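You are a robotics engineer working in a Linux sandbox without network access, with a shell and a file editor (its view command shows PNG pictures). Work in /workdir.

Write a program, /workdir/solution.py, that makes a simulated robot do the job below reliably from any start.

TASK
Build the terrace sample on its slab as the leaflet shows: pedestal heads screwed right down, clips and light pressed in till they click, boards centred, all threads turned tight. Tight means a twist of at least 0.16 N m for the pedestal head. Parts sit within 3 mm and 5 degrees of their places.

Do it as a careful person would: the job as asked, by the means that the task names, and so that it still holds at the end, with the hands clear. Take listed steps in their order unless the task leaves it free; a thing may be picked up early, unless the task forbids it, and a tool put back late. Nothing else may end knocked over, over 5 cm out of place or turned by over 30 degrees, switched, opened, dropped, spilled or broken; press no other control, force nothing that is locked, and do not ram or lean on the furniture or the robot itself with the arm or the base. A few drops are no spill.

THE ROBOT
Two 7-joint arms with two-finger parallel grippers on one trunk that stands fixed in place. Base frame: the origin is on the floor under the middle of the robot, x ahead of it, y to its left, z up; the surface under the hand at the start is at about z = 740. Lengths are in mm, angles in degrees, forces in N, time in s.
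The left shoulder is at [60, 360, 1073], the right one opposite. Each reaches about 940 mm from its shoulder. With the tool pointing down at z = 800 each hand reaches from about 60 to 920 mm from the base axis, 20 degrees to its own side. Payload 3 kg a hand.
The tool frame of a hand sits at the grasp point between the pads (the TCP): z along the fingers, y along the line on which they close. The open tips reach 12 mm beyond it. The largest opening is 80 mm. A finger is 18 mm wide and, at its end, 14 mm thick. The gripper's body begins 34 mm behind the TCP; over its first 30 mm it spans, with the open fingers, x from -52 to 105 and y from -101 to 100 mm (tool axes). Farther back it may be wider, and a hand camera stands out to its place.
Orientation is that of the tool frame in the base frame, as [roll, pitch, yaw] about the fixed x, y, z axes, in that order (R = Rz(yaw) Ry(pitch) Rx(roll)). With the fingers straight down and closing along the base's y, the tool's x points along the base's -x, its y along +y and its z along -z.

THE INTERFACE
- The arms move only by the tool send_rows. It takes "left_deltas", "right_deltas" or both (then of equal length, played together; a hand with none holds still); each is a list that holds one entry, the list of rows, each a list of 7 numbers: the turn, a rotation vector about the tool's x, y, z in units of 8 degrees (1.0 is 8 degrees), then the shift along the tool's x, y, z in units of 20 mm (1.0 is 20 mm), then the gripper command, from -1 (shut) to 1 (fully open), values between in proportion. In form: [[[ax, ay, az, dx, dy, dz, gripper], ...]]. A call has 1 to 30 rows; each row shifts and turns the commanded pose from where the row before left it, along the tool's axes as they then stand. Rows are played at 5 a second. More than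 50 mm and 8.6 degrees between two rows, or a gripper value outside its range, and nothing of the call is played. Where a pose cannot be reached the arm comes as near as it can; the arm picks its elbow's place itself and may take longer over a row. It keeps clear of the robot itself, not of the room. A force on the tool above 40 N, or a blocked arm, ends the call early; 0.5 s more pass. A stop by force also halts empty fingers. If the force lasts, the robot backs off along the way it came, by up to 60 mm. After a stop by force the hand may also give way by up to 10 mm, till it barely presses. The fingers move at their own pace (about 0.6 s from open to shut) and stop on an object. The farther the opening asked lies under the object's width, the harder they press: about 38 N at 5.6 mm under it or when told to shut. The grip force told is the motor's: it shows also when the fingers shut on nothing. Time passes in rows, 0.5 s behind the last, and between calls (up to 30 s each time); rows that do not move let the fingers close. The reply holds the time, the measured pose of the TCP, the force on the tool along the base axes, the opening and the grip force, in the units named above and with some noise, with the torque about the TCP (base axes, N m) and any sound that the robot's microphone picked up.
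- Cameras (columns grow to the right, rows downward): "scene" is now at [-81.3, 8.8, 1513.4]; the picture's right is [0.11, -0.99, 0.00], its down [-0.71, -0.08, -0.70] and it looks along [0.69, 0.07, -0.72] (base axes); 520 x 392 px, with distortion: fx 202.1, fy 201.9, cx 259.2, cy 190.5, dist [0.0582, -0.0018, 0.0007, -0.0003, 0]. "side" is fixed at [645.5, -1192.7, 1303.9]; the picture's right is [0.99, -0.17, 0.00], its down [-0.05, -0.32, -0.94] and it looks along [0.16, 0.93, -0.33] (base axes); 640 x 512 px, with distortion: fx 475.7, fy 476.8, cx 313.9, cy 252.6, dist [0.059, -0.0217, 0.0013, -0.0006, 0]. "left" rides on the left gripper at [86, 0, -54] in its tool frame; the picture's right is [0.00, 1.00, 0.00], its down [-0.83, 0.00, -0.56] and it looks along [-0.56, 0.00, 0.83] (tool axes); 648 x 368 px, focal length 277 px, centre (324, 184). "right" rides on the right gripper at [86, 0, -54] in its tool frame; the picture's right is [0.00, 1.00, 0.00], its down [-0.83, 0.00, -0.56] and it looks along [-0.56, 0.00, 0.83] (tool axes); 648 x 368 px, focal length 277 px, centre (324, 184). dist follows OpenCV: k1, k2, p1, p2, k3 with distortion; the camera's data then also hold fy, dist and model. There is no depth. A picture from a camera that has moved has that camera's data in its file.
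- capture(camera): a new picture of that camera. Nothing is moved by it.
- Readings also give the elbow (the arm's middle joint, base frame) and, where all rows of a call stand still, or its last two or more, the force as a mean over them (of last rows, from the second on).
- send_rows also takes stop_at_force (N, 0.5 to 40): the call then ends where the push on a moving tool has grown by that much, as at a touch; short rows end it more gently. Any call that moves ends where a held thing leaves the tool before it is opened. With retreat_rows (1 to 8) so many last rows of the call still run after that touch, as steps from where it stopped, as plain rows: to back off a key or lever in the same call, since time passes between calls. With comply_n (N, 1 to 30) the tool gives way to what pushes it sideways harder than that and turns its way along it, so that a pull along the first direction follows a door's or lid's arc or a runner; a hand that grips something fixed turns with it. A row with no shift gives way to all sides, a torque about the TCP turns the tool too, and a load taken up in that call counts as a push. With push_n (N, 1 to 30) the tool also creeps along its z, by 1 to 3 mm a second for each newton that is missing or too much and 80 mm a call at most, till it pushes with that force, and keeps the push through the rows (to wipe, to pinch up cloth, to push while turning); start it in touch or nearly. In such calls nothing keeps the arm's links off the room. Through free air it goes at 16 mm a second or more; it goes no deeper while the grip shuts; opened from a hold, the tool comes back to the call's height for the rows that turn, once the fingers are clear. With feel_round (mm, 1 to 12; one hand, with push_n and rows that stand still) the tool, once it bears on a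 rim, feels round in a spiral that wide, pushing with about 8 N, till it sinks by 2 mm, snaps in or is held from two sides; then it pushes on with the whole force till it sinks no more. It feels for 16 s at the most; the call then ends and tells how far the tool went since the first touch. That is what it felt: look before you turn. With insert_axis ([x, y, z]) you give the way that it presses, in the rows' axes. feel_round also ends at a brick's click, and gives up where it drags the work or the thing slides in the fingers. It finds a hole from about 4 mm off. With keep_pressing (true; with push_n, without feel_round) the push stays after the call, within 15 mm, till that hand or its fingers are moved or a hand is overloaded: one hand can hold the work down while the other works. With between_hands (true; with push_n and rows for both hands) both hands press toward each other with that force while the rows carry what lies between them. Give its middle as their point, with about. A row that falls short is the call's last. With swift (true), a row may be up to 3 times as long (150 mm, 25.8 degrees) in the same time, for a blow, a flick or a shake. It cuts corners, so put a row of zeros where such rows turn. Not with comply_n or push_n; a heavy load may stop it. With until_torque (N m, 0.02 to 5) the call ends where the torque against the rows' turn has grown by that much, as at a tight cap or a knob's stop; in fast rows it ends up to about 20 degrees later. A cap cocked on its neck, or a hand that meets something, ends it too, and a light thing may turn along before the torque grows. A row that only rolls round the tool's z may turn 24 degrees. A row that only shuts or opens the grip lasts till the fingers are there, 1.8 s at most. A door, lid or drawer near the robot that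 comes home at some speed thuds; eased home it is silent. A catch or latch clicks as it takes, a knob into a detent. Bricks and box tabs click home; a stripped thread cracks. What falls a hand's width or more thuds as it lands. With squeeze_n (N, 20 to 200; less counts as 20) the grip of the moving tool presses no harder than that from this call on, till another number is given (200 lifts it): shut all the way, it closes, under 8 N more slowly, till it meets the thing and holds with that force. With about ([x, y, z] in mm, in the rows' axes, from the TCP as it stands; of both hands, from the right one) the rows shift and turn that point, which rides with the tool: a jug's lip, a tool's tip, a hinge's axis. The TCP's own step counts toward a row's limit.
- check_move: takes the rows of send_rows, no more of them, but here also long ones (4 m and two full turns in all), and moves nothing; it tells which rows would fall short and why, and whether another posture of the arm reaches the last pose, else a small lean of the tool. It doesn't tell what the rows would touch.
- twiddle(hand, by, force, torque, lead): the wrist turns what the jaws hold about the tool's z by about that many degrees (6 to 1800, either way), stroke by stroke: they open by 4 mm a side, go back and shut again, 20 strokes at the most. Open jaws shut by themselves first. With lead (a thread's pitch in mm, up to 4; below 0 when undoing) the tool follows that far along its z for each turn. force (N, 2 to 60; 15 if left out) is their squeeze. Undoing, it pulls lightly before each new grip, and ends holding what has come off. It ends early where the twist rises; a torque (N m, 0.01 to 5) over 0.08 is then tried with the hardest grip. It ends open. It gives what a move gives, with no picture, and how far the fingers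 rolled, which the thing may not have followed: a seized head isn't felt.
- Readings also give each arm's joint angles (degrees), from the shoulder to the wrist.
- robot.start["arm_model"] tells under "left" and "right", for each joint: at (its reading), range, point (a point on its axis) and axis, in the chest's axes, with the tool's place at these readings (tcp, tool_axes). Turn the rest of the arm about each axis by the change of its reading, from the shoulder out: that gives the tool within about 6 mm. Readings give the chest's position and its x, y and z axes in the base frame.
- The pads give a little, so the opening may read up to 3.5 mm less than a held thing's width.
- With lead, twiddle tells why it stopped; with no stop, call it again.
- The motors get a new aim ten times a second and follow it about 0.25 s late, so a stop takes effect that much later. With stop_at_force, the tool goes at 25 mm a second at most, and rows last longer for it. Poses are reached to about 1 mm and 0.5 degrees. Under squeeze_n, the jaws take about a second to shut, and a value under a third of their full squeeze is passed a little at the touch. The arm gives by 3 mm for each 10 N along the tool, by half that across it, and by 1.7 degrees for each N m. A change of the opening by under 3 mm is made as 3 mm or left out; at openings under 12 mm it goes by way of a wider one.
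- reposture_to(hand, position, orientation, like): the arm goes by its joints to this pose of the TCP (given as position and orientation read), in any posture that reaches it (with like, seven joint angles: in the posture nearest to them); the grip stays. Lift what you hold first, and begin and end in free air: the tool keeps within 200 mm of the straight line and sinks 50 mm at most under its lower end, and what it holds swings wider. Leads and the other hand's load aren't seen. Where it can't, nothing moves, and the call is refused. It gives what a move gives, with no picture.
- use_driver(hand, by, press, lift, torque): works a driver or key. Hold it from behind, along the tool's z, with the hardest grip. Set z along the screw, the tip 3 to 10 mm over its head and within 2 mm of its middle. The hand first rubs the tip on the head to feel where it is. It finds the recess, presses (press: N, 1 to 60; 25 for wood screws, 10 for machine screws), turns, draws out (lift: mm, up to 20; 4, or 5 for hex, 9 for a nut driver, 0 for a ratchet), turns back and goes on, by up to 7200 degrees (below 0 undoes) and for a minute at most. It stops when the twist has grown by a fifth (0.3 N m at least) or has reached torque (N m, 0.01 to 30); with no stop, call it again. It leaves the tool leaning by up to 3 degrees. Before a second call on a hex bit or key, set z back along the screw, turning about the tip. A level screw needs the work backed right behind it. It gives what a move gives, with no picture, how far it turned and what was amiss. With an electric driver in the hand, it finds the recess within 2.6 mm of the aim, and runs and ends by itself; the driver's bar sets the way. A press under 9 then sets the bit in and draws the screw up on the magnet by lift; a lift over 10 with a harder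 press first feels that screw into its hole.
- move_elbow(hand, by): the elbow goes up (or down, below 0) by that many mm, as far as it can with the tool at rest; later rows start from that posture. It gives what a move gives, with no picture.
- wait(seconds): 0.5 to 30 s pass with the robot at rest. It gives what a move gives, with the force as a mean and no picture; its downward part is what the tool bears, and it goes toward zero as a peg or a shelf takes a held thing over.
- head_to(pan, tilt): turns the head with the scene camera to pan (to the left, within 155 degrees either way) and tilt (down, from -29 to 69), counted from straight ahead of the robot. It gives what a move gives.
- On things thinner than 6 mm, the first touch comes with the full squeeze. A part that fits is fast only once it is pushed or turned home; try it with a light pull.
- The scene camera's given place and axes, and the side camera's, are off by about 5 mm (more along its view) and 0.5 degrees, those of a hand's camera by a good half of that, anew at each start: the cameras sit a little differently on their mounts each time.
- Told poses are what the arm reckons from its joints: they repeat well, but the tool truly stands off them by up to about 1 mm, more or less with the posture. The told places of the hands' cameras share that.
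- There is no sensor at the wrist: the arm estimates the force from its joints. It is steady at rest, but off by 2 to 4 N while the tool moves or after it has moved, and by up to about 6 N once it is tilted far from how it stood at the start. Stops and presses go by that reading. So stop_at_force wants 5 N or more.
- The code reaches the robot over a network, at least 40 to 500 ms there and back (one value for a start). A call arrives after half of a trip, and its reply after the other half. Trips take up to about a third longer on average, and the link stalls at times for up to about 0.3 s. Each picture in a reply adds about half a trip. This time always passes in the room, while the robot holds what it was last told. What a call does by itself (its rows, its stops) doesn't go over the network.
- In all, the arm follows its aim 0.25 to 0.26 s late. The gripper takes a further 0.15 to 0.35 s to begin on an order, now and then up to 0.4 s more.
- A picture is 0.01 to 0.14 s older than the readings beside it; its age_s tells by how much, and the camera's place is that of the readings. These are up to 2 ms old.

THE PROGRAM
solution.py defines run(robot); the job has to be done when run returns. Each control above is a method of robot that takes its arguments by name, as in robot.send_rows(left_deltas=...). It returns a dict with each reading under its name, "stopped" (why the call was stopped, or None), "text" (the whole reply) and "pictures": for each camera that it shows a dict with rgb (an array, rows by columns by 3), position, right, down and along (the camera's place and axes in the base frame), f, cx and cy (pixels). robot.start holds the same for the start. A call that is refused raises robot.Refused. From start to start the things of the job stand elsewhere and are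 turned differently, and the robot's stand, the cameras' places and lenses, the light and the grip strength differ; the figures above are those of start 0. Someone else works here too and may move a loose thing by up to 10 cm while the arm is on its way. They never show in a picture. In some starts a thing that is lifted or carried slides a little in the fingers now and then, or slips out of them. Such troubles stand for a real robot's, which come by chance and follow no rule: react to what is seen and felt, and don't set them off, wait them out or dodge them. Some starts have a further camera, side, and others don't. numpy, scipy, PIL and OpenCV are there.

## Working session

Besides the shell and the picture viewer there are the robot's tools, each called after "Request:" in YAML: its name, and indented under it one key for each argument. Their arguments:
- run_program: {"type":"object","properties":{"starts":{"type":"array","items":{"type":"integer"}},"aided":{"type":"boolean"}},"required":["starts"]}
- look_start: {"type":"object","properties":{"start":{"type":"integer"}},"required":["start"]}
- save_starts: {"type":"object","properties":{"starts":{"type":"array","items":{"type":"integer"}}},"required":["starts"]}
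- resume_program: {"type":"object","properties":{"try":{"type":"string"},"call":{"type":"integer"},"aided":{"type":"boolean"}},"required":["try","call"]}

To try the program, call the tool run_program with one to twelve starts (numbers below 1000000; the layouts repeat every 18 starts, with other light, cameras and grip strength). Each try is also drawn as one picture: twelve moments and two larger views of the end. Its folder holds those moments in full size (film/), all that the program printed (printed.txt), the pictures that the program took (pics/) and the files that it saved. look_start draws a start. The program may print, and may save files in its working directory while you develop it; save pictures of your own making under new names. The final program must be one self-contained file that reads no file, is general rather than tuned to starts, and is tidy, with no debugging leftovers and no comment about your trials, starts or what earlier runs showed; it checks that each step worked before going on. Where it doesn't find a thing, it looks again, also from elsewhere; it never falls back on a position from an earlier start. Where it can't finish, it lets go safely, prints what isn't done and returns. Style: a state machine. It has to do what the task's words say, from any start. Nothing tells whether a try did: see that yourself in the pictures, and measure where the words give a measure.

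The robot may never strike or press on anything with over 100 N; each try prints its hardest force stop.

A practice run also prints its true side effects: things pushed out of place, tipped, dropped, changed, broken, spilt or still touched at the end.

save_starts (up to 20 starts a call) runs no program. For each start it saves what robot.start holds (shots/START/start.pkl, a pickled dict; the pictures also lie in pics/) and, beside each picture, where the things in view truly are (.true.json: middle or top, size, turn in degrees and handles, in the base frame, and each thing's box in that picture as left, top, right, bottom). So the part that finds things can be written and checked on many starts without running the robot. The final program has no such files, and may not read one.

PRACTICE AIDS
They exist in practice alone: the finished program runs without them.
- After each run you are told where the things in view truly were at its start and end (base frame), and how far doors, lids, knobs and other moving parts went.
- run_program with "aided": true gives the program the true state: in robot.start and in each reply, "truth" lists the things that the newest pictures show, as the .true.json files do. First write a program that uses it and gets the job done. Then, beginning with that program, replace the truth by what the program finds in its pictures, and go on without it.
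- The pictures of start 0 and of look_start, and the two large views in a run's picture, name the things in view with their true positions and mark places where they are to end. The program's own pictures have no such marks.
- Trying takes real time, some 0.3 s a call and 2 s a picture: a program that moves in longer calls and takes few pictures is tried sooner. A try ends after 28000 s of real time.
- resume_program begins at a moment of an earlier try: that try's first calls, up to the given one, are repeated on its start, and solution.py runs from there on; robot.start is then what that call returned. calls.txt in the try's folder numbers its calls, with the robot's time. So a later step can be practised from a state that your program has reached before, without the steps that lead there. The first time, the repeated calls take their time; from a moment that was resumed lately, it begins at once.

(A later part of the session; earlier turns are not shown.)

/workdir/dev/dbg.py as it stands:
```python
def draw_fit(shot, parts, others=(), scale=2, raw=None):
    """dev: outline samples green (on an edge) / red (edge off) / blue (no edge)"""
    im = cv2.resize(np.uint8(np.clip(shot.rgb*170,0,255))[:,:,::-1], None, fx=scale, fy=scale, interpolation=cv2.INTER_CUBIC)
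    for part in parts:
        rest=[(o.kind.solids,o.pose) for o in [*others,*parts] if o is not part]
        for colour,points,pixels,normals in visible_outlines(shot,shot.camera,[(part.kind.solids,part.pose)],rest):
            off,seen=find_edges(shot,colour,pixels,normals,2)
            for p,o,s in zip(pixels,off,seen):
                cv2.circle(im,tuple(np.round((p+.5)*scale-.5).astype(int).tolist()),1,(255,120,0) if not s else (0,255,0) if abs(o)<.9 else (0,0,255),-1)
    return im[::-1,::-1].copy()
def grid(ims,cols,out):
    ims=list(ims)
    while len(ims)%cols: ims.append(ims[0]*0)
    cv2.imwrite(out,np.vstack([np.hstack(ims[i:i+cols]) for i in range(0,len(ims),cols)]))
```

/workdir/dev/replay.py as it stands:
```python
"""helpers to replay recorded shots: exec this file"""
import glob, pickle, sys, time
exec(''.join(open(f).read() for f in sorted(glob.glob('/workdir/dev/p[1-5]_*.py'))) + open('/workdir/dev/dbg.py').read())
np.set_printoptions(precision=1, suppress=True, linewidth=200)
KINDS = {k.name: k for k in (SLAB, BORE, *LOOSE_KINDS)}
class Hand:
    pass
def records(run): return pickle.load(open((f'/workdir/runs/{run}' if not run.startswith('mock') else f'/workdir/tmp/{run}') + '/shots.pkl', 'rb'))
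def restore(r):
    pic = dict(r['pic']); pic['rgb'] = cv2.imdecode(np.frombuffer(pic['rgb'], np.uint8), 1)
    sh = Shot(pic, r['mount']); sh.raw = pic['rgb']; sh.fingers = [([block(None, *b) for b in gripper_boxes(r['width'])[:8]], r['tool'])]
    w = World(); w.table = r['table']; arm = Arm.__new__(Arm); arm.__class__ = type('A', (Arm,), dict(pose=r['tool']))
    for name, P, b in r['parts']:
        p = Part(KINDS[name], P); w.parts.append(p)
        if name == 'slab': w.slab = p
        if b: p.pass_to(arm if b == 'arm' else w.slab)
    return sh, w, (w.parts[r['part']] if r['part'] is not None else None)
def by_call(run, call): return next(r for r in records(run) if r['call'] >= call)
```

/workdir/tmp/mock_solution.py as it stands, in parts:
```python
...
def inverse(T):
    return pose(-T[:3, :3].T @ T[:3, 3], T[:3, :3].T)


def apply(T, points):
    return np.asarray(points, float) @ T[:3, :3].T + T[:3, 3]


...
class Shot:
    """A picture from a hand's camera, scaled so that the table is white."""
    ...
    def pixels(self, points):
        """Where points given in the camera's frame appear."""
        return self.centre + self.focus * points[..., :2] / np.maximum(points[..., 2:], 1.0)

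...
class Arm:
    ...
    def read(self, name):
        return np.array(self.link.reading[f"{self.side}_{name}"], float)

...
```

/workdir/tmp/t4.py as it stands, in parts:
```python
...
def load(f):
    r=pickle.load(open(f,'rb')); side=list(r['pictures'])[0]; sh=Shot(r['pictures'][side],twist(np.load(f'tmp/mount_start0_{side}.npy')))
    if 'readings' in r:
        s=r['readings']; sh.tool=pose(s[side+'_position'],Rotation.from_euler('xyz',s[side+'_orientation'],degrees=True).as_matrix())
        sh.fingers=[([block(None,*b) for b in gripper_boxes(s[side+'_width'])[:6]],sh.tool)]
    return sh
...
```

View /workdir/tmp/v.png

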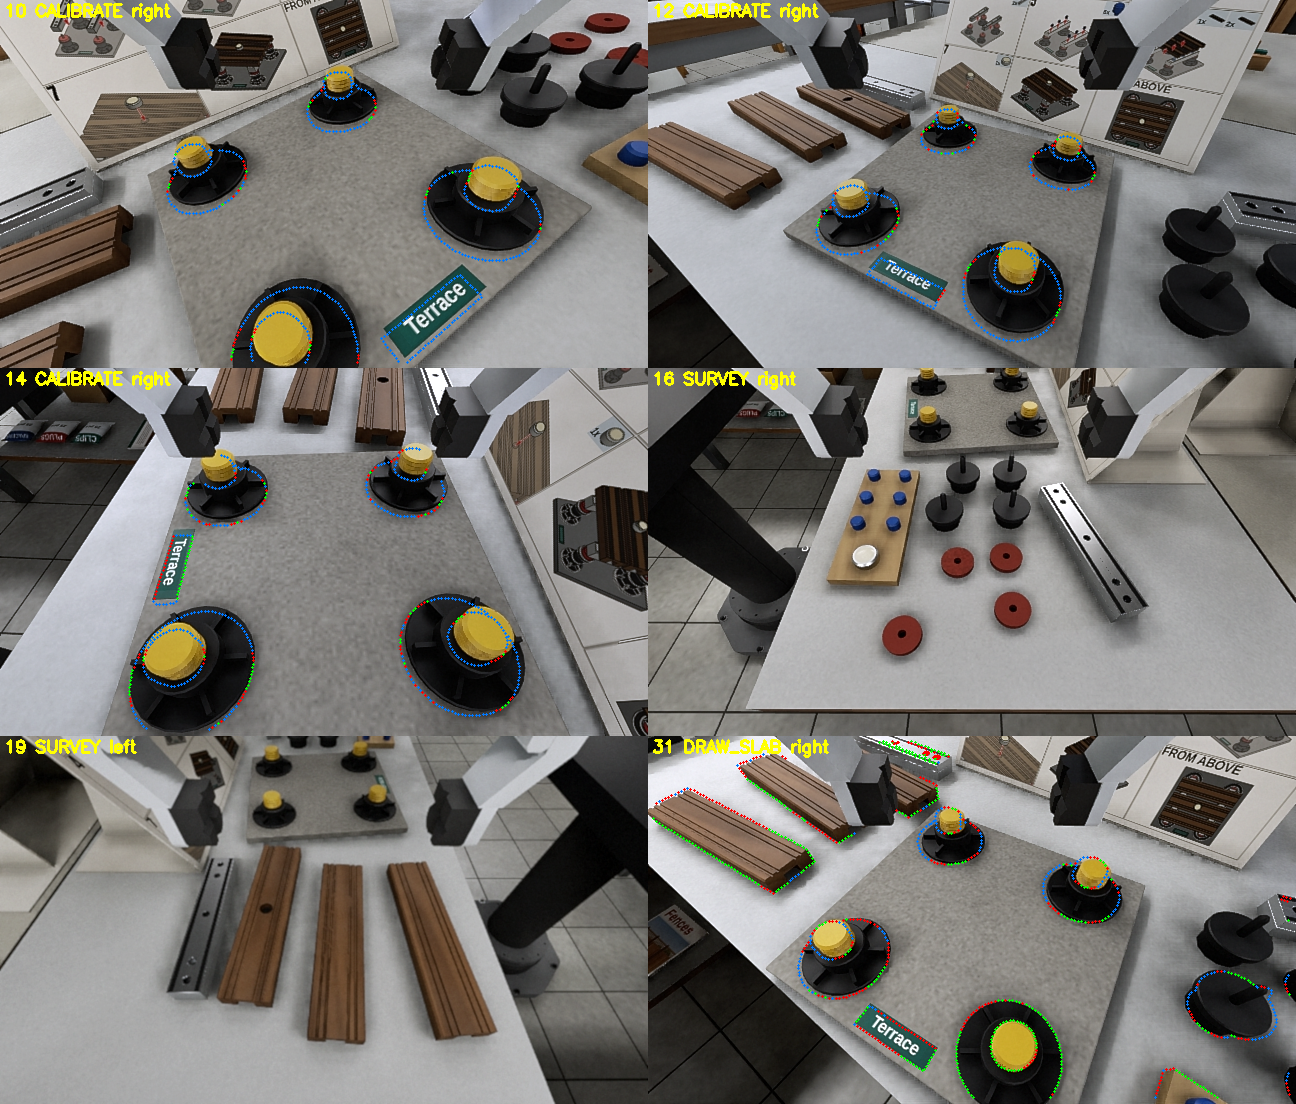

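```bash
cd /workdir; for k in 13 4; do sed -n '/^SURVEY/,/^DRAW/p' runs/010_start$k/log2.txt | grep -E "fit (head|light|joist)" | awk '{$1=$1};1' | cut -c1-110 | grep -v "=0.[0-3]" | head -24; echo; done; cat > tmp/t8.py <<'EOF'
exec(open('/workdir/dev/replay.py').read())
ims=[]
def crop(sh,p,r=32,s=5):
    u,v=sh.pixels(apply(inverse(sh.camera),p)).astype(int); im=cv2.copyMakeBorder(sh.raw[:,:,::-1],200,200,200,200,0)
    return cv2.resize(im[v+200-r:v+200+r,u+200-r:u+200+r][::-1,::-1],(320,320),interpolation=cv2.INTER_CUBIC)
for k in(1,4,13):
    r=by_call(f'010_start{k}',15); sh,w,_=restore(r)
    t=next(t for t in r['truth'] if 'light' in t['name'] and 'holder' not in t['name']); ims.append(crop(sh,t['centre']))
for f in('003_start0/light_a','008_start0/light','008_start0/light2','009_start0/light_hover','009_start0/light_done'):
    r=pickle.load(open(f'runs/{f}.pkl','rb')); pic=list(r['pictures'].values())[0]; sh=Shot(pic); sh.raw=pic['rgb']
    t=next(t for t in r['truth'] if 'light' in t['name'] and 'holder' not in t['name']); ims.append(crop(sh,t['centre'],60))
grid(ims,4,'tmp/v.png')
EOF
python3 tmp/t8.py
```

```text
fit head at [ 718. -152. 739.5] moved [-0.6 4.8 -0. ] [0. 0. 0.] 32/32=1.00 L1.00
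fit head at [ 694. -226. 739.5] moved [-0.5 4.4 -0. ] [0. 0. 0.] 31/35=0.89 L0.92
fit head at [ 784. -222. 739.5] moved [ 1. 6.1 -0. ] [0. 0. 0.] 29/35=0.83 L0.95
fit joist at [ 878. -274. 739.5] moved [-5. -0.4 -0. ] [0. 0. 1.6] 230/232=0.99 L0.95
fit joist at [ 876.2 -267.2 739.5] moved [ 1.9 -0.4 -0. ] [0. 0. 1.6] 231/233=0.99 L0.95
fit joist at [ 879.8 -280.8 739.5] moved [-3.2 -0.2 -0. ] [0. 0. 1.6] 183/239=0.77 L0.41
fit joist at [940. -8. 739.5] moved [-1.4 2.3 0. ] [ 0. 0. -0.4] 16/34=0.47 L0.58
fit joist at [940. -15. 739.5] moved [ 3.3 -1.9 -0. ] [0. 0. 0.9] 14/35=0.40 L0.61
fit light at [ 599.5 -294. 751.5] moved [-1.1 1.2 0. ] [0. 0. 0.] 7/16=0.44 L0.38
fit joist at [878. 374. 739.5] moved [0.1 0.4 0. ] [0. 0. 0.1] 212/223=0.95 L0.84
fit joist at [878. 381. 739.5] moved [5.1 0.4 0. ] [0. 0. 0.] 194/222=0.87 L0.55
fit joist at [878. 367. 739.5] moved [1.1 0.4 0. ] [0. 0. 0.] 174/218=0.80 L0.51
fit joist at [694. 234. 739.5] moved [-0.9 -3.8 0. ] [ 0. 0. -0.2] 78/195=0.40 L0.40
fit light at [922. 74. 739.5] moved [-0.6 -5.8 0. ] [0. 0. 0.] 5/11=0.45 L0.50

fit head at [ 788. -228. 741.1] moved [0.2 3.7 0. ] [0. 0. 0.] 33/33=1.00 L1.00
fit head at [ 702. -148. 741.1] moved [-1. 3.7 -0. ] [0. 0. 0.] 28/30=0.93 L0.95
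fit head at [ 704. -226. 741.1] moved [-0.3 4. 0. ] [0. 0. 0.] 31/34=0.91 L0.91
fit head at [ 784. -146. 741.1] moved [1.8 6.9 0. ] [0. 0. 0.] 32/32=1.00 L1.00
fit head at [665.6 103.3 756.1] moved [-3.9 4.3 0. ] [0. 0. 0.] 6/13=0.46 L0.56
fit joist at [ 930. -216. 741.1] moved [ 2.1 -0.4 -0. ] [0. 0. 0.8] 175/175=1.00 L1.00
fit joist at [ 928.2 -209.2 741.1] moved [ 0.4 -0.4 -0. ] [0. 0. 0.9] 141/169=0.83 L0.48
fit joist at [ 931.8 -222.8 741.1] moved [-4.8 -0.4 -0. ] [0. 0. 0.8] 176/176=1.00 L1.00
fit joist at [ 908. -234. 741.1] moved [-3.5 -1.2 -0. ] [0. 0. 0.8] 109/214=0.51 L0.31
fit joist at [ 906.2 -227.2 741.1] moved [-0.2 -1.2 -0. ] [0. 0. 0.7] 105/212=0.50 L0.21
fit joist at [ 909.8 -240.8 741.1] moved [-2.2 -1. -0. ] [0. 0. 0.7] 109/219=0.50 L0.34
fit joist at [932. -40. 741.1] moved [ 7.2 0.9 -0. ] [0. 0. 1.4] 19/38=0.50 L0.43
fit joist at [932. -33. 741.1] moved [ 1.6 0.1 -0. ] [0. 0. 0.2] 17/41=0.41 L0.26
fit joist at [932. -47. 741.1] moved [ 4.2 0.7 -0. ] [0. 0. 1.1] 18/37=0.49 L0.33
fit light at [ 603.3 -305.3 753.1] moved [-1.8 1.7 0. ] [0. 0. 0.] 9/16=0.56 L0.50
fit joist at [854. 330. 741.1] moved [-3.4 -0.2 0. ] [0. 0. 1.4] 161/207=0.78 L0.40
fit joist at [852.9 323.1 741.1] moved [ 3. -0.2 0. ] [0. 0. 1.4] 160/206=0.78 L0.43
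fit joist at [855.1 336.9 741.1] moved [2.1 0.1 0. ] [0. 0. 1.4] 167/213=0.78 L0.53
fit joist at [760. 248. 741.1] moved [ 1.4 -3.3 0. ] [0. 0. 2.4] 85/198=0.43 L0.48
fit joist at [767. 248. 741.1] moved [-0.1 -2.9 -0. ] [0. 0. 2.3] 88/200=0.44 L0.52
fit joist at [1016. -5. 741.1] moved [ 0.3 -0.9 -0. ] [ 0. 0. -0.8] 13/27=0.48 L0.43
fit joist at [1016. -19. 741.1] moved [ 0.4 -1.1 0. ] [ 0. 0. -1.] 9/20=0.45 L0.80
fit light at [436. 398. 741.1] moved [-0.3 -1.9 0. ] [0. 0. 0.] 7/17=0.41 L0.50
Traceback (most recent call last):
  File "/workdir/tmp/t8.py", line 8, in <module>
    t=next(t for t in r['truth'] if 'light' in t['name'] and 'holder' not in t['name']); ims.append(crop(sh,t['centre']))
StopIteration
```

View /workdir/tmp/v.png

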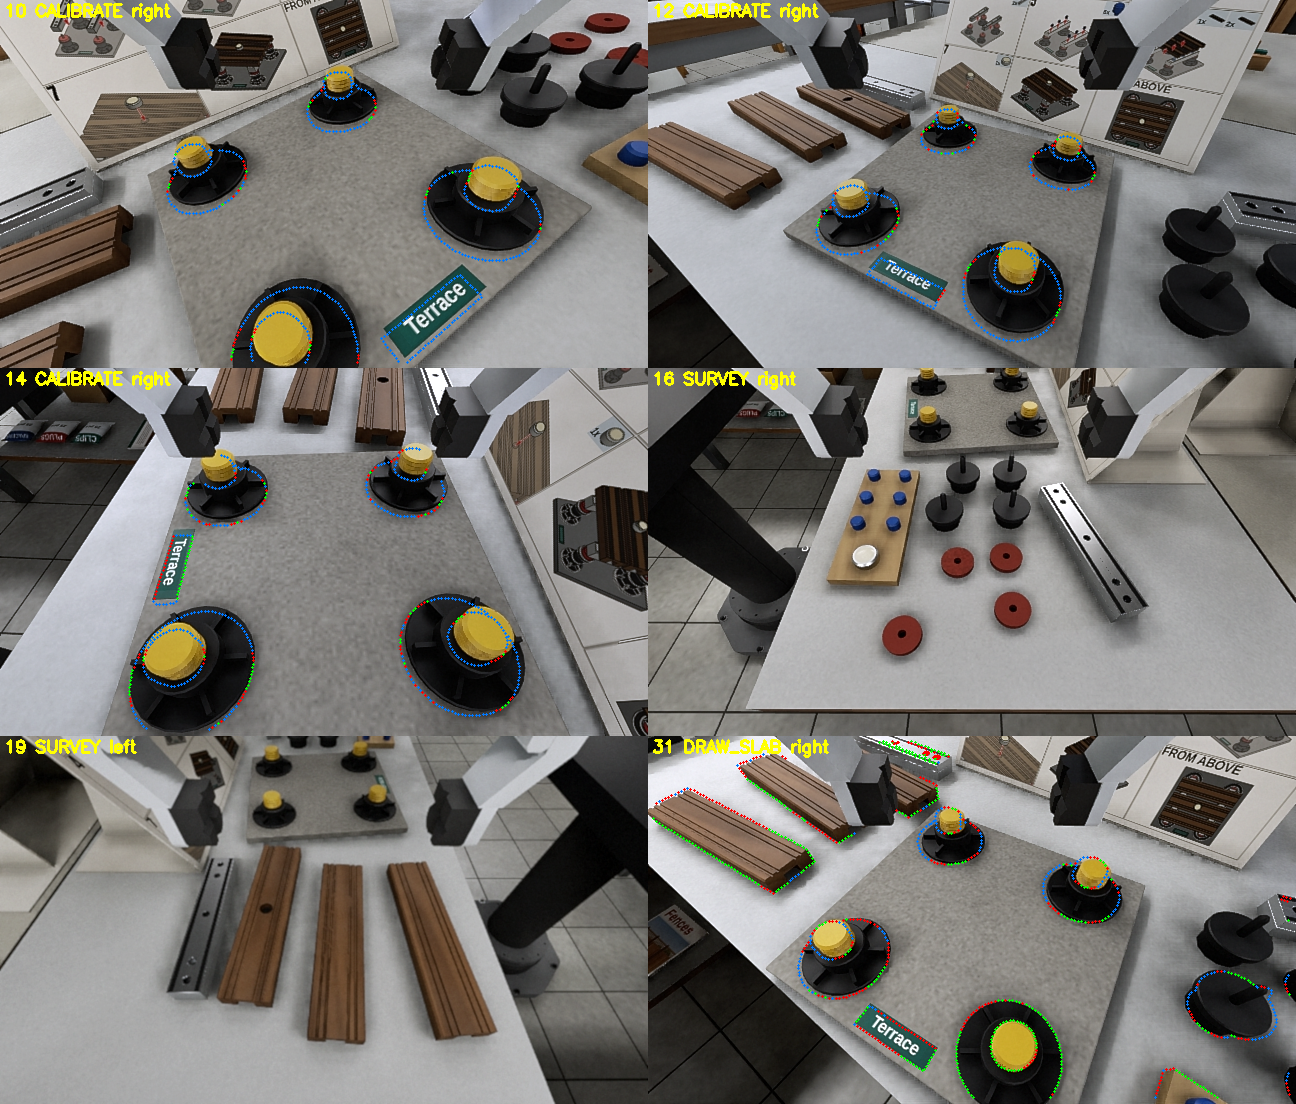

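```bash
cd /workdir && wc -l dev/*.py && cat dev/p1_geometry.py dev/p2_parts.py
```

```text
    12 dev/build.py
    14 dev/dbg.py
    13 dev/e1.py
    34 dev/e2.py
    28 dev/e3.py
    19 dev/e4.py
    18 dev/e5.py
    19 dev/e6.py
    56 dev/e7.py
    68 dev/e8.py
    17 dev/geo.py
    63 dev/lib0.py
    72 dev/lib1.py
   102 dev/mock.py
    11 dev/mont.py
    78 dev/p1_geometry.py
   180 dev/p2_parts.py
   229 dev/p3_vision.py
   163 dev/p4_arms.py
   174 dev/p5_world.py
   564 dev/p6_job.py
    18 dev/replay.py
     7 dev/show.py
    82 dev/vis0.py
   113 dev/w_log.py
  2154 total
import itertools
import math
from dataclasses import dataclass
from enum import Enum, auto
from functools import cached_property

import cv2
import numpy as np
from scipy.spatial.transform import Rotation

# ---------------------------------------------------------------- poses (4 x 4 matrices; mm and degrees)

UP = np.array([0.0, 0.0, 1.0])
DOWN = np.diag([-1.0, 1.0, -1.0])      # fingers straight down, camera on the robot's side


def pose(p=(0, 0, 0), axes=None):
    T = np.eye(4)
    T[:3, 3] = p
    if axes is not None:
        T[:3, :3] = axes
    return T


def shift(x=0.0, y=0.0, z=0.0):
    return pose((x, y, z))


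def turn(axis, degrees):
    """Rotation matrix about 'x', 'y', 'z' or a vector."""
    axis = np.eye(3)["xyz".index(axis)] if isinstance(axis, str) else unit(axis)
    return Rotation.from_rotvec(axis * degrees, degrees=True).as_matrix()


def spin(axis, degrees):
    return pose(axes=turn(axis, degrees))


def twist(x):
    """The pose of a shift x[:3] and a rotation vector x[3:]."""
    return pose(x[:3], Rotation.from_rotvec(np.array(x[3:], float), degrees=True).as_matrix())


def rotation_vector(axes):
    return Rotation.from_matrix(axes).as_rotvec(degrees=True)


def inverse(T):
    return pose(-T[:3, :3].T @ T[:3, 3], T[:3, :3].T)


def apply(T, points):
    return np.asarray(points, float) @ T[:3, :3].T + T[:3, 3]


def norm(v):
    return float(np.linalg.norm(v))


def unit(v):
    return np.asarray(v, float) / max(norm(v), 1e-9)


def wrap(degrees, period=360.0):
    return (degrees + period / 2) % period - period / 2


def heading(v):
    return math.degrees(math.atan2(v[1], v[0]))


def tilt(T):
    """The angle between a part's own z and the vertical."""
    return math.degrees(math.acos(np.clip(T[2, 2], -1, 1)))


def flat(x, y, z, yaw=0.0):
    return pose((x, y, z), turn("z", yaw))


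# ---------------------------------------------------------------- shapes (own frame: z up from the underside, x lengthwise)

@dataclass(frozen=True, eq=False)
class Solid:
    """A convex piece, as points on its skin. Its outline is sought by its colour; with none it only hides things."""
    points: np.ndarray
    colour: str = None
    mark: bool = False      # its top face serves to spot the part


def lathe(colour, *profile, at=(0, 0), mark=False):
    """A round piece from (radius, height) pairs."""
    angles = np.linspace(0, 2 * np.pi, 40, endpoint=False)
    radius, top = profile[-1]
    rings = [np.column_stack([at[0] + r * np.cos(angles), at[1] + r * np.sin(angles), np.full(40, z)])
             for r, z in (*profile, (radius / 2, top))]
    return Solid(np.vstack(rings), colour, mark)


def block(colour, xs, ys, zs, mark=False):
    grids = [np.linspace(low, high, math.ceil(abs(high - low) / 6) + 1) for low, high in (xs, ys)]
    return Solid(np.stack(np.meshgrid(*grids, zs), -1).reshape(-1, 3), colour, mark)


@dataclass(frozen=True)
class Hold:
    """A way to hold a part: the fingertips' height over its underside, the tool's lean, and how little it is liked."""
    tips: float
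    roll: float = 0.0
    pitch: float = 0.0
    cost: float = 0.0

    def tool(self, opening):
        axes = turn("x", self.roll) @ turn("y", self.pitch) @ DOWN
        corners = [(x, y * (opening / 2 + FINGER), TIP) for x in (-9, 9) for y in (-1, 1)]
        lowest = (np.array(corners) @ axes.T)[:, 2].min()
        return pose((*(-7 * axes[:2, 2]), self.tips - lowest), axes)


def leaning(tips, *pitches):
    return [Hold(tips, 0, side * pitch, pitch) for pitch in pitches for side in ((1, -1) if pitch else (1,))]


@dataclass(frozen=True, eq=False)
class Kind:
    name: str
    solids: list
    period: float           # the turn that maps it onto itself; 0 if it is round
    width: float = 0.0      # between the jaws
    opening: float = 0.0    # of the jaws as they come down round it
    holds: list = ()
    entry: float = 0.0      # how far over its place it first meets what guides it
    rest: float = 0.0       # how far over its place it may come to rest by itself
    drop: float = 0.0       # from how high it may be let go where the fingers can't follow it down
    clicks: bool = False    # it has a stem that is pressed home

    @cached_property
    def skin(self):
        return np.vstack([solid.points for solid in self.solids])

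    @cached_property
    def size(self):
        """Half its length, half its width, and its height."""
        return self.skin.max(0)

    @property
    def turns(self):
        return np.arange(0, 360, self.period or 15)


FINGER = 14.5       # a fingertip's thickness
TIP = 12.0          # how far the tips reach beyond the TCP
TABLE_Z = 740.0
SLAB_TOP, HOLDER_TOP = 15.0, 12.0
STUDS = [(88, 80), (88, -80), (-88, 80), (-88, -80)]
BOARD_SOLID = block("wood", (-120, 120), (-29, 29), (0, 21), mark=True)
BOARD_HOLDS = [Hold(8), Hold(13, cost=3), Hold(8, 0, 12, 15), Hold(8, 0, -12, 15)]

SLAB = Kind("slab", period=360, solids=[
    block(None, (-135, 135), (-135, 135), (0, SLAB_TOP)),
    block("green", (-128.5, -111.5), (-32.5, 32.5), (SLAB_TOP + 0.1,), mark=True),
    *(lathe("dark", (38, 15), (38, 19), at=at, mark=True) for at in STUDS),
    *(lathe("dark", (20.5, 19), (20.5, 37.5), at=at) for at in STUDS),
    *(lathe("yellow", (14, 38), (14, 51), (12, 53), at=at) for at in STUDS)])
HOLDER = Kind("holder", period=180, solids=[block("tan", (-101, 101), (-42.5, 42.5), (0, HOLDER_TOP), mark=True)])
HEAD = Kind("head", period=0, width=50, opening=62, holds=leaning(12, 0, 12, 24), entry=16, rest=12, solids=[
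    lathe("dark", (20.5, 0), (20.5, 19.5)),
    lathe("dark", (25.8, 19.5), (25.8, 25.3), (24.8, 26.3), mark=True),
    lathe("dark", (4, 26.3), (4, 49), (1.5, 53))])
PAD = Kind("pad", period=0, width=39, opening=54, holds=leaning(1.5, 0, 10, 20), entry=27, solids=[
    lathe("red", (20.8, 0), (20.8, 8), mark=True)])
JOIST = Kind("joist", period=180, width=36, opening=46, entry=19, solids=[
    block(None, (-102, 102), (-18, 18), (0, 24)),
    *(block("strip", (-101, 101), (11 * side, 16 * side), (24.1,), mark=True) for side in (-1, 1)),
    *(lathe("hole", (4.7, 24.1), at=(x, 0)) for x in (-88, -66, 0, 66, 88))],
    # Leaning across the joist gains reach and keeps the gripper's body off the leaflet behind it.
    holds=[Hold(10, cost=45)] + [Hold(3, side * roll, pitch, roll + abs(pitch))
                                 for roll in (14, 19) for side in (1, -1) for pitch in (0, 12, -12)])
CLIP = Kind("clip", period=0, width=17, opening=30, holds=leaning(2, 0, 12, 24), entry=8, rest=2, clicks=True, solids=[
    lathe("blue", (2, -8), (4, -6), (4, -0.5)),
    lathe("blue", (8.9, 0), (8.9, 10), (7, 12), mark=True)])
BOARD = Kind("board", period=180, width=57.6, opening=63.5, holds=BOARD_HOLDS, entry=12, drop=9.5, solids=[BOARD_SOLID])
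DRILLED = Kind("drilled board", period=180, width=57.6, opening=63.5, holds=BOARD_HOLDS, entry=12, drop=9.5, solids=[
    BOARD_SOLID, lathe("hole", (8.5, 21.1))])
BORE = Kind("bore", period=0, solids=DRILLED.solids[1:])
LIGHT = Kind("light", period=0, width=30.5, opening=45, holds=leaning(1.5, 0, 12, 24), entry=12, rest=2, clicks=True,
             solids=[lathe(None, (8, -12), (8, -0.5)),
                     lathe(None, (16.5, 0), (16.5, 8), (14.5, 9.9)),
                     lathe("lens", (12.15, 10), mark=True)])
TOUCH_POINT = Kind("touch point", period=0, solids=[], holds=leaning(2, 0, 15, 25, 35, 45))
LOOSE_KINDS = (HOLDER, HEAD, PAD, JOIST, BOARD, DRILLED, CLIP, LIGHT)


def gripper_boxes(opening):
    """The gripper in its tool frame, as (x, y, z) ranges; the fingers come first."""
    inner = opening / 2
    fingers = [((-10, 10), sorted((side * (inner + near), side * (inner + far))), zs) for side in (-1, 1)
               for near, far, zs in ((0, FINGER, (-5, TIP)), (3, 17.5, (-9, -5)), (4, 21, (-14, -9)), (7, 27, (-34, -14)))]
    body = [((-24, 24), (-102, 102), (-64, -34)), ((-34, 34), (-102, 102), (-120, -64)),
            ((-52, -22), (-17, 17), (-80, -42)), ((22, 108), (-10, 10), (-120, -62)), ((76, 108), (-16, 16), (-76, -41))]
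    return np.array(fingers + body, float)


class Part:
    """A thing in the room. Its pose is kept relative to what bears it (the slab, a hand), if anything does."""

    def __init__(self, kind, place):
        self.kind, self.bearer, self.local = kind, None, place

    @property
    def pose(self):
        return self.local if self.bearer is None else self.bearer.pose @ self.local

    @pose.setter
    def pose(self, place):
        self.local = place if self.bearer is None else inverse(self.bearer.pose) @ place

    @property
    def at(self):
        return self.pose[:3, 3]

    def pass_to(self, bearer):
        place = self.pose
        self.bearer = bearer
        self.pose = place

    @property
    def skin(self):
        return apply(self.pose, self.kind.skin)

    @property
    def middle(self):
        return apply(self.pose, (0, 0, self.kind.size[2] / 2))

    def covers(self, points, margin=0.0):
        """Which of the points lie straight over or under the part."""
        x, y = abs(apply(inverse(self.pose), points)[..., :2]).T
        length, width = self.kind.size[:2] + margin
        return (x < length) & (y < width) if self.kind.period else np.hypot(x, y) < length


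@dataclass(eq=False)
class Seat:
    """A place of the sample, given relative to the slab or to the part in another seat."""
    kind: Kind
    local: np.ndarray
    on: "Seat" = None
    part: Part = None


def leaflet_steps():
    """The sample's seats in the leaflet's order. The middle board comes last, as its neighbours hinder the fingers."""
    heads = [Seat(HEAD, flat(x, y, 38)) for x, y in STUDS]
    pads = [Seat(PAD, shift(z=26.3), head) for head in heads]
    joists = [Seat(JOIST, flat(0, y, 72.3)) for y in (80, -80)]
    clips = [Seat(CLIP, shift(x, 0, 24), joist) for joist in joists for x in (66, 0, -66)]
    boards = [Seat(kind, flat(x, 0, 96.3, 90)) for kind, x in ((BOARD, 66), (BOARD, -66), (DRILLED, 0))]
    return heads + pads + joists + clips + boards + [Seat(LIGHT, shift(z=21), boards[-1])]
```

```bash
cd /workdir && cat dev/p3_vision.py
```

```text
# ---------------------------------------------------------------- seeing

CAMERA = np.array([86.0, 0.0, -54.0])       # a hand camera's place and line of sight in the tool frame
SIGHT = np.array([-0.5613, 0.0, 0.8277])

# For each colour: the mix of red, green and blue that drops across its outline, and the least drop that counts.
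CONTRAST = {"dark": ((-1 / 3, -1 / 3, -1 / 3), 0.10), "strip": ((-1 / 3, -1 / 3, -1 / 3), 0.08),
            "hole": ((1 / 3, 1 / 3, 1 / 3), 0.06), "lens": ((1 / 3, 1 / 3, 1 / 3), 0.08),
            "red": ((0.93, -1.07, -0.07), 0.08), "blue": ((-0.57, -0.57, 0.93), 0.10), "yellow": ((0, 1, -1), 0.15),
            "green": ((-1, 1, 0), 0.07), "wood": ((0.9, -0.1, -1.1), 0.05), "tan": ((1, 0, -1), 0.08)}
# Red less green and green less blue, over the brightness.
HUES = {"grey": (0, 0), "red": (0.85, 0.1), "blue": (-0.33, -0.7), "yellow": (0.18, 0.68), "green": (-0.35, 0.03),
        "wood": (0.27, 0.19), "tan": (0.15, 0.26)}


class Shot:
    """A picture from a hand's camera, scaled so that the table is white."""

    def __init__(self, picture, mount=np.eye(4)):
        rgb = picture["rgb"].astype(np.float32)
        light = rgb.mean(2)
        grey = np.ptp(rgb, axis=2) < 0.28 * light
        grey &= light >= np.median(light[grey])
        self.rgb = rgb / np.median(rgb[grey], axis=0)
        axes = np.column_stack([picture["right"], picture["down"], picture["along"]])
        self.told = pose(picture["position"], Rotation.from_matrix(axes).as_matrix())
        self.camera = self.told @ mount
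        self.focus, self.centre = picture["f"], np.array([picture["cx"], picture["cy"]]) - 0.5
        self.fingers = []       # the hand's own fingers, which hide things
        self.contrasts = {}

    def pixels(self, points):
        """Where points given in the camera's frame appear."""
        return self.centre + self.focus * points[..., :2] / np.maximum(points[..., 2:], 1.0)

    def contrast(self, colour):
        if colour not in self.contrasts:
            self.contrasts[colour] = self.rgb @ np.float32(CONTRAST[colour][0])
        return self.contrasts[colour]

    def mask(self, colour):
        """How much each pixel looks like that colour, from 0 to 1."""
        rgb = cv2.GaussianBlur(self.rgb, (0, 0), 0.7)
        light = rgb.mean(2)
        hue = -np.diff(rgb, axis=2) / (light[..., None] + 0.1)
        nearest = np.argmin([((hue - centre) ** 2).sum(2) for centre in HUES.values()], axis=0)
        named = {name: nearest == index for index, name in enumerate(HUES)}
        if colour == "strip":
            around = cv2.morphologyEx(light, cv2.MORPH_CLOSE, np.ones((11, 11)))
            return np.float32(np.clip((0.86 - light / (around + 0.05)) / 0.25, 0, 1) * named["grey"])
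        if colour == "lens":
            around = cv2.morphologyEx(light, cv2.MORPH_OPEN, np.ones((41, 41)))
            return np.float32((light > 1.2 * around) & (light > 0.75) & named["grey"])
        if colour == "dark":
            return np.float32((light < 0.42) & named["grey"])
        return np.float32(named[colour])


def spot(shot, kind, level):
    """Likely poses of parts of a kind that lie flat at that height, the likeliest first."""
    grain, corner, size = 2.0, np.array([380.0, -660.0]), (350, 660)
    marks = [solid for solid in kind.solids if solid.mark]
    ground = np.stack(np.meshgrid(*(corner[k] + grain * np.arange(size[k]) for k in (0, 1)), indexing="ij"), -1)
    half = int(max(np.linalg.norm(solid.points[:, :2], axis=1).max() for solid in marks) / grain) + 6

    def draw(canvas, points, value):
        cv2.fillConvexPoly(canvas, cv2.convexHull(np.int32(16 * points[:, ::-1])), value, shift=4)

    plans = {}
    for solid in marks:
        if solid.colour not in plans:
            heights = np.full((*size, 1), level + solid.points[:, 2].max())
            where = np.float32(shot.pixels(apply(inverse(shot.camera), np.dstack([ground, heights]))))
            plans[solid.colour] = cv2.remap(shot.mask(solid.colour), where[..., 0], where[..., 1], cv2.INTER_LINEAR)
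    yaws = np.arange(-kind.period / 2, kind.period / 2, 3.0) if kind.period else [0.0]
    best, best_yaw = np.zeros(size, np.float32), np.zeros(size)
    for yaw in yaws:
        score = 0
        for colour, plan in plans.items():
            inside = np.zeros((2 * half + 1, 2 * half + 1), np.float32)
            for solid in marks:
                if solid.colour == colour:
                    draw(inside, (solid.points @ turn("z", yaw).T)[:, :2] / grain + half, 1)
            around = cv2.dilate(inside, np.ones((9, 9))) - inside
            score += cv2.filter2D(plan, -1, inside / inside.sum() - 0.6 * around / around.sum()) / len(plans)
        best_yaw[score > best] = yaw
        best = np.maximum(best, score)
    found = []
    while best.max() > 0.35 and len(found) < 14:
        index = np.unravel_index(best.argmax(), size)
        found.append(flat(*ground[index], level, best_yaw[index]))
        draw(best, (apply(found[-1], 1.3 * np.vstack([m.points for m in marks]))[:, :2] - corner) / grain, 0)
    return found


def outline(shot, points):
    """Evenly spaced points on the outline of a convex piece (camera frame), with their pixels and outward normals."""
    pixels = shot.pixels(points)
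    hull = cv2.convexHull(np.float32(pixels), returnPoints=False)[:, 0]
    hull = np.append(hull, hull[0])
    sides = np.diff(pixels[hull], axis=0)
    lengths = np.linalg.norm(sides, axis=1) + 1e-9
    ends = np.append(0, np.cumsum(lengths))
    steps = np.linspace(0, ends[-1], int(np.clip(ends[-1] / 3.5, 12, 1200)), endpoint=False)
    side = np.searchsorted(ends, steps, "right") - 1
    share = ((steps - ends[side]) / lengths[side])[:, None]
    first, second = points[hull[side]], points[hull[side + 1]]
    share = share * first[:, 2:] / (share * first[:, 2:] + (1 - share) * second[:, 2:])
    samples = first + share * (second - first)
    return samples, shot.pixels(samples), sides[side, ::-1] * (1, -1) / lengths[side, None]


def visible_outlines(shot, camera, sought, others):
    """The outlines of the sought parts that nothing hides, as (colour, points in the base frame, pixels, normals)."""
    pieces = [(apply(place, solid.points), solid.colour, index < len(sought))
              for index, (solids, place) in enumerate(sought + others + shot.fingers) for solid in solids]
    pieces.sort(key=lambda piece: piece[0][:, 2].max())
    height, width = shot.rgb.shape[:2]
    front = np.full((height, width), -1, np.int16)
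    drawn, to_camera = [], inverse(camera)
    for index, (points, colour, wanted) in enumerate(pieces):
        points = apply(to_camera, points)
        points = points[points[:, 2] > 20]
        if len(points) > 3:
            cv2.fillConvexPoly(front, cv2.convexHull(np.int32(16 * shot.pixels(points))), index, shift=4)
            if wanted and colour:
                drawn.append((index, colour, points))
    colours = np.array([colour or "" for _, colour, _ in pieces] + [""])
    for index, colour, points in drawn:
        samples, pixels, normals = outline(shot, points)
        keep = ((pixels > 5) & (pixels < (width - 6, height - 6))).all(1)
        samples, pixels, normals = samples[keep], pixels[keep], normals[keep]
        inside, outside = (front[tuple(np.rint(pixels + step * normals).astype(int).T[::-1])] for step in (-1, 3))
        keep = (inside == index) & (outside < index) & (colours[outside] != colour)
        if keep.any():
            yield colour, apply(camera, samples[keep]), pixels[keep], normals[keep]


def find_edges(shot, colour, pixels, normals, reach):
    """The offsets along the normals to the strongest nearby edge of that colour, and where there is one."""
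    image = shot.contrast(colour)
    steps = np.arange(-reach - 2, reach + 2.01, 0.5)
    profile = 0
    for aside in (-1, 0, 1):
        where = np.float32((pixels + aside * normals[:, ::-1] * (-1, 1))[:, None] + steps[:, None] * normals[:, None])
        profile += cv2.remap(image, where[..., 0], where[..., 1], cv2.INTER_LINEAR, borderMode=cv2.BORDER_REPLICATE) / 3
    smooth = (profile[:, :-2] + profile[:, 1:-1] + profile[:, 2:]) / 3
    drop = smooth[:, :-4] - smooth[:, 4:]
    if colour == "hole":
        drop = abs(drop)
    before, here, after, steps = drop[:, :-2], drop[:, 1:-1], drop[:, 2:], steps[4:-4]
    peaks = here * (here >= before) * (here > after)
    best = np.arange(len(pixels)), np.argmax(peaks * np.exp(-0.5 * (steps / (reach + 1)) ** 2), axis=1)
    bend = np.minimum(before[best] - 2 * here[best] + after[best], -1e-6)
    return steps[best[1]] + 0.25 * (before[best] - after[best]) / bend, peaks[best] > CONTRAST[colour][1]


def match_outlines(shot, camera, sought, others, reach):
    """The visible outline points, the edge pixels found for them, their normals, and which of them have an edge."""
    rows = [np.zeros((0, 8))]
    for colour, points, pixels, normals in visible_outlines(shot, camera, sought, others):
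        offsets, seen = find_edges(shot, colour, pixels, normals, max(2, round(reach)))
        rows.append(np.column_stack([points, pixels + (offsets * seen)[:, None] * normals, normals, seen]))
    points, edges, normals, seen = np.hsplit(np.vstack(rows), (3, 5, 7))
    return points, edges, normals, seen[:, 0] > 0


@dataclass
class Fit:
    pose: np.ndarray
    mount: np.ndarray           # the correction found for the camera's place
    expected: int               # how many outline points should show
    count: int = 0              # how many of them lie on an edge
    lengthwise: float = 0.0     # the share on an edge among those that fix the part along its length

    @property
    def share(self):
        return self.count / max(self.expected, 1)

    @property
    def score(self):
        return self.share + self.lengthwise

    @property
    def good(self):
        return self.share > 0.5 and self.lengthwise > 0.35 and self.count >= 10


def fit(shots, part, others, slack, reach=10, riders=(), mount_slack=(0,) * 6):
    """Move a part, with what rides on it, till its outlines lie on the pictures' edges.

    slack: how far it may be off along and about its own axes. mount_slack: the same for the camera on its hand.
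    """
    start = part.pose
    members = [(member.kind.solids, inverse(start) @ member.pose) for member in (part, *riders)]
    others = [(other.kind.solids, other.pose) for other in others if other is not part and other not in riders]
    slack = np.array([*slack, *mount_slack], float)
    free = np.eye(12)[slack > 0] * slack
    x = np.zeros(12)

    def misses(x):
        """How far each outline point lies from its edge, along the normal and along the outline."""
        gaps = np.vstack([shot.pixels(apply(inverse(shot.camera @ twist(x[6:])) @ start @ twist(x[:6]), points)) - edges
                          for shot, points, edges in matches])
        return (gaps * normals).sum(1), (gaps * normals[:, ::-1] * (-1, 1)).sum(1)

    for reach in (reach, 0.6 * reach, 0.35 * reach, 2, 2):
        place, matches, normals, seen = start @ twist(x[:6]), [], [], []
        sought = [(solids, place @ local) for solids, local in members]
        for shot in shots:
            points, edges, outward, found = match_outlines(shot, shot.camera @ twist(x[6:]), sought, others, reach)
            matches.append((shot, apply(inverse(place), points), edges))
            normals.append(outward)
            seen.append(found)
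        normals, seen = np.vstack(normals), np.concatenate(seen)
        if seen.sum() < 6:
            return Fit(start, np.eye(4), len(seen))
        for _ in range(2):
            miss = misses(x)[0]
            slopes = np.column_stack([(misses(x + 1e-3 * step)[0] - miss) * 1e3 for step in free])
            weighted = slopes.T * seen * 150 / (seen.sum() + 50) / (1 + (miss / max(0.5, reach / 4)) ** 2)
            pull = x[slack > 0] / slack[slack > 0]
            x = x - np.linalg.solve(weighted @ slopes + np.eye(len(free)), weighted @ miss + pull) @ free
    on_edge = seen & (abs(misses(x)[0]) < 1.2)
    across, along = np.subtract(misses(x + np.eye(12)[0]), misses(x)) ** 2
    fixing = across / (across + along + 1e-9) > 0.3
    return Fit(start @ twist(x[:6]), twist(x[6:]), len(seen), int(on_edge.sum()), (on_edge & fixing).sum() / max(fixing.sum(), 4))
```

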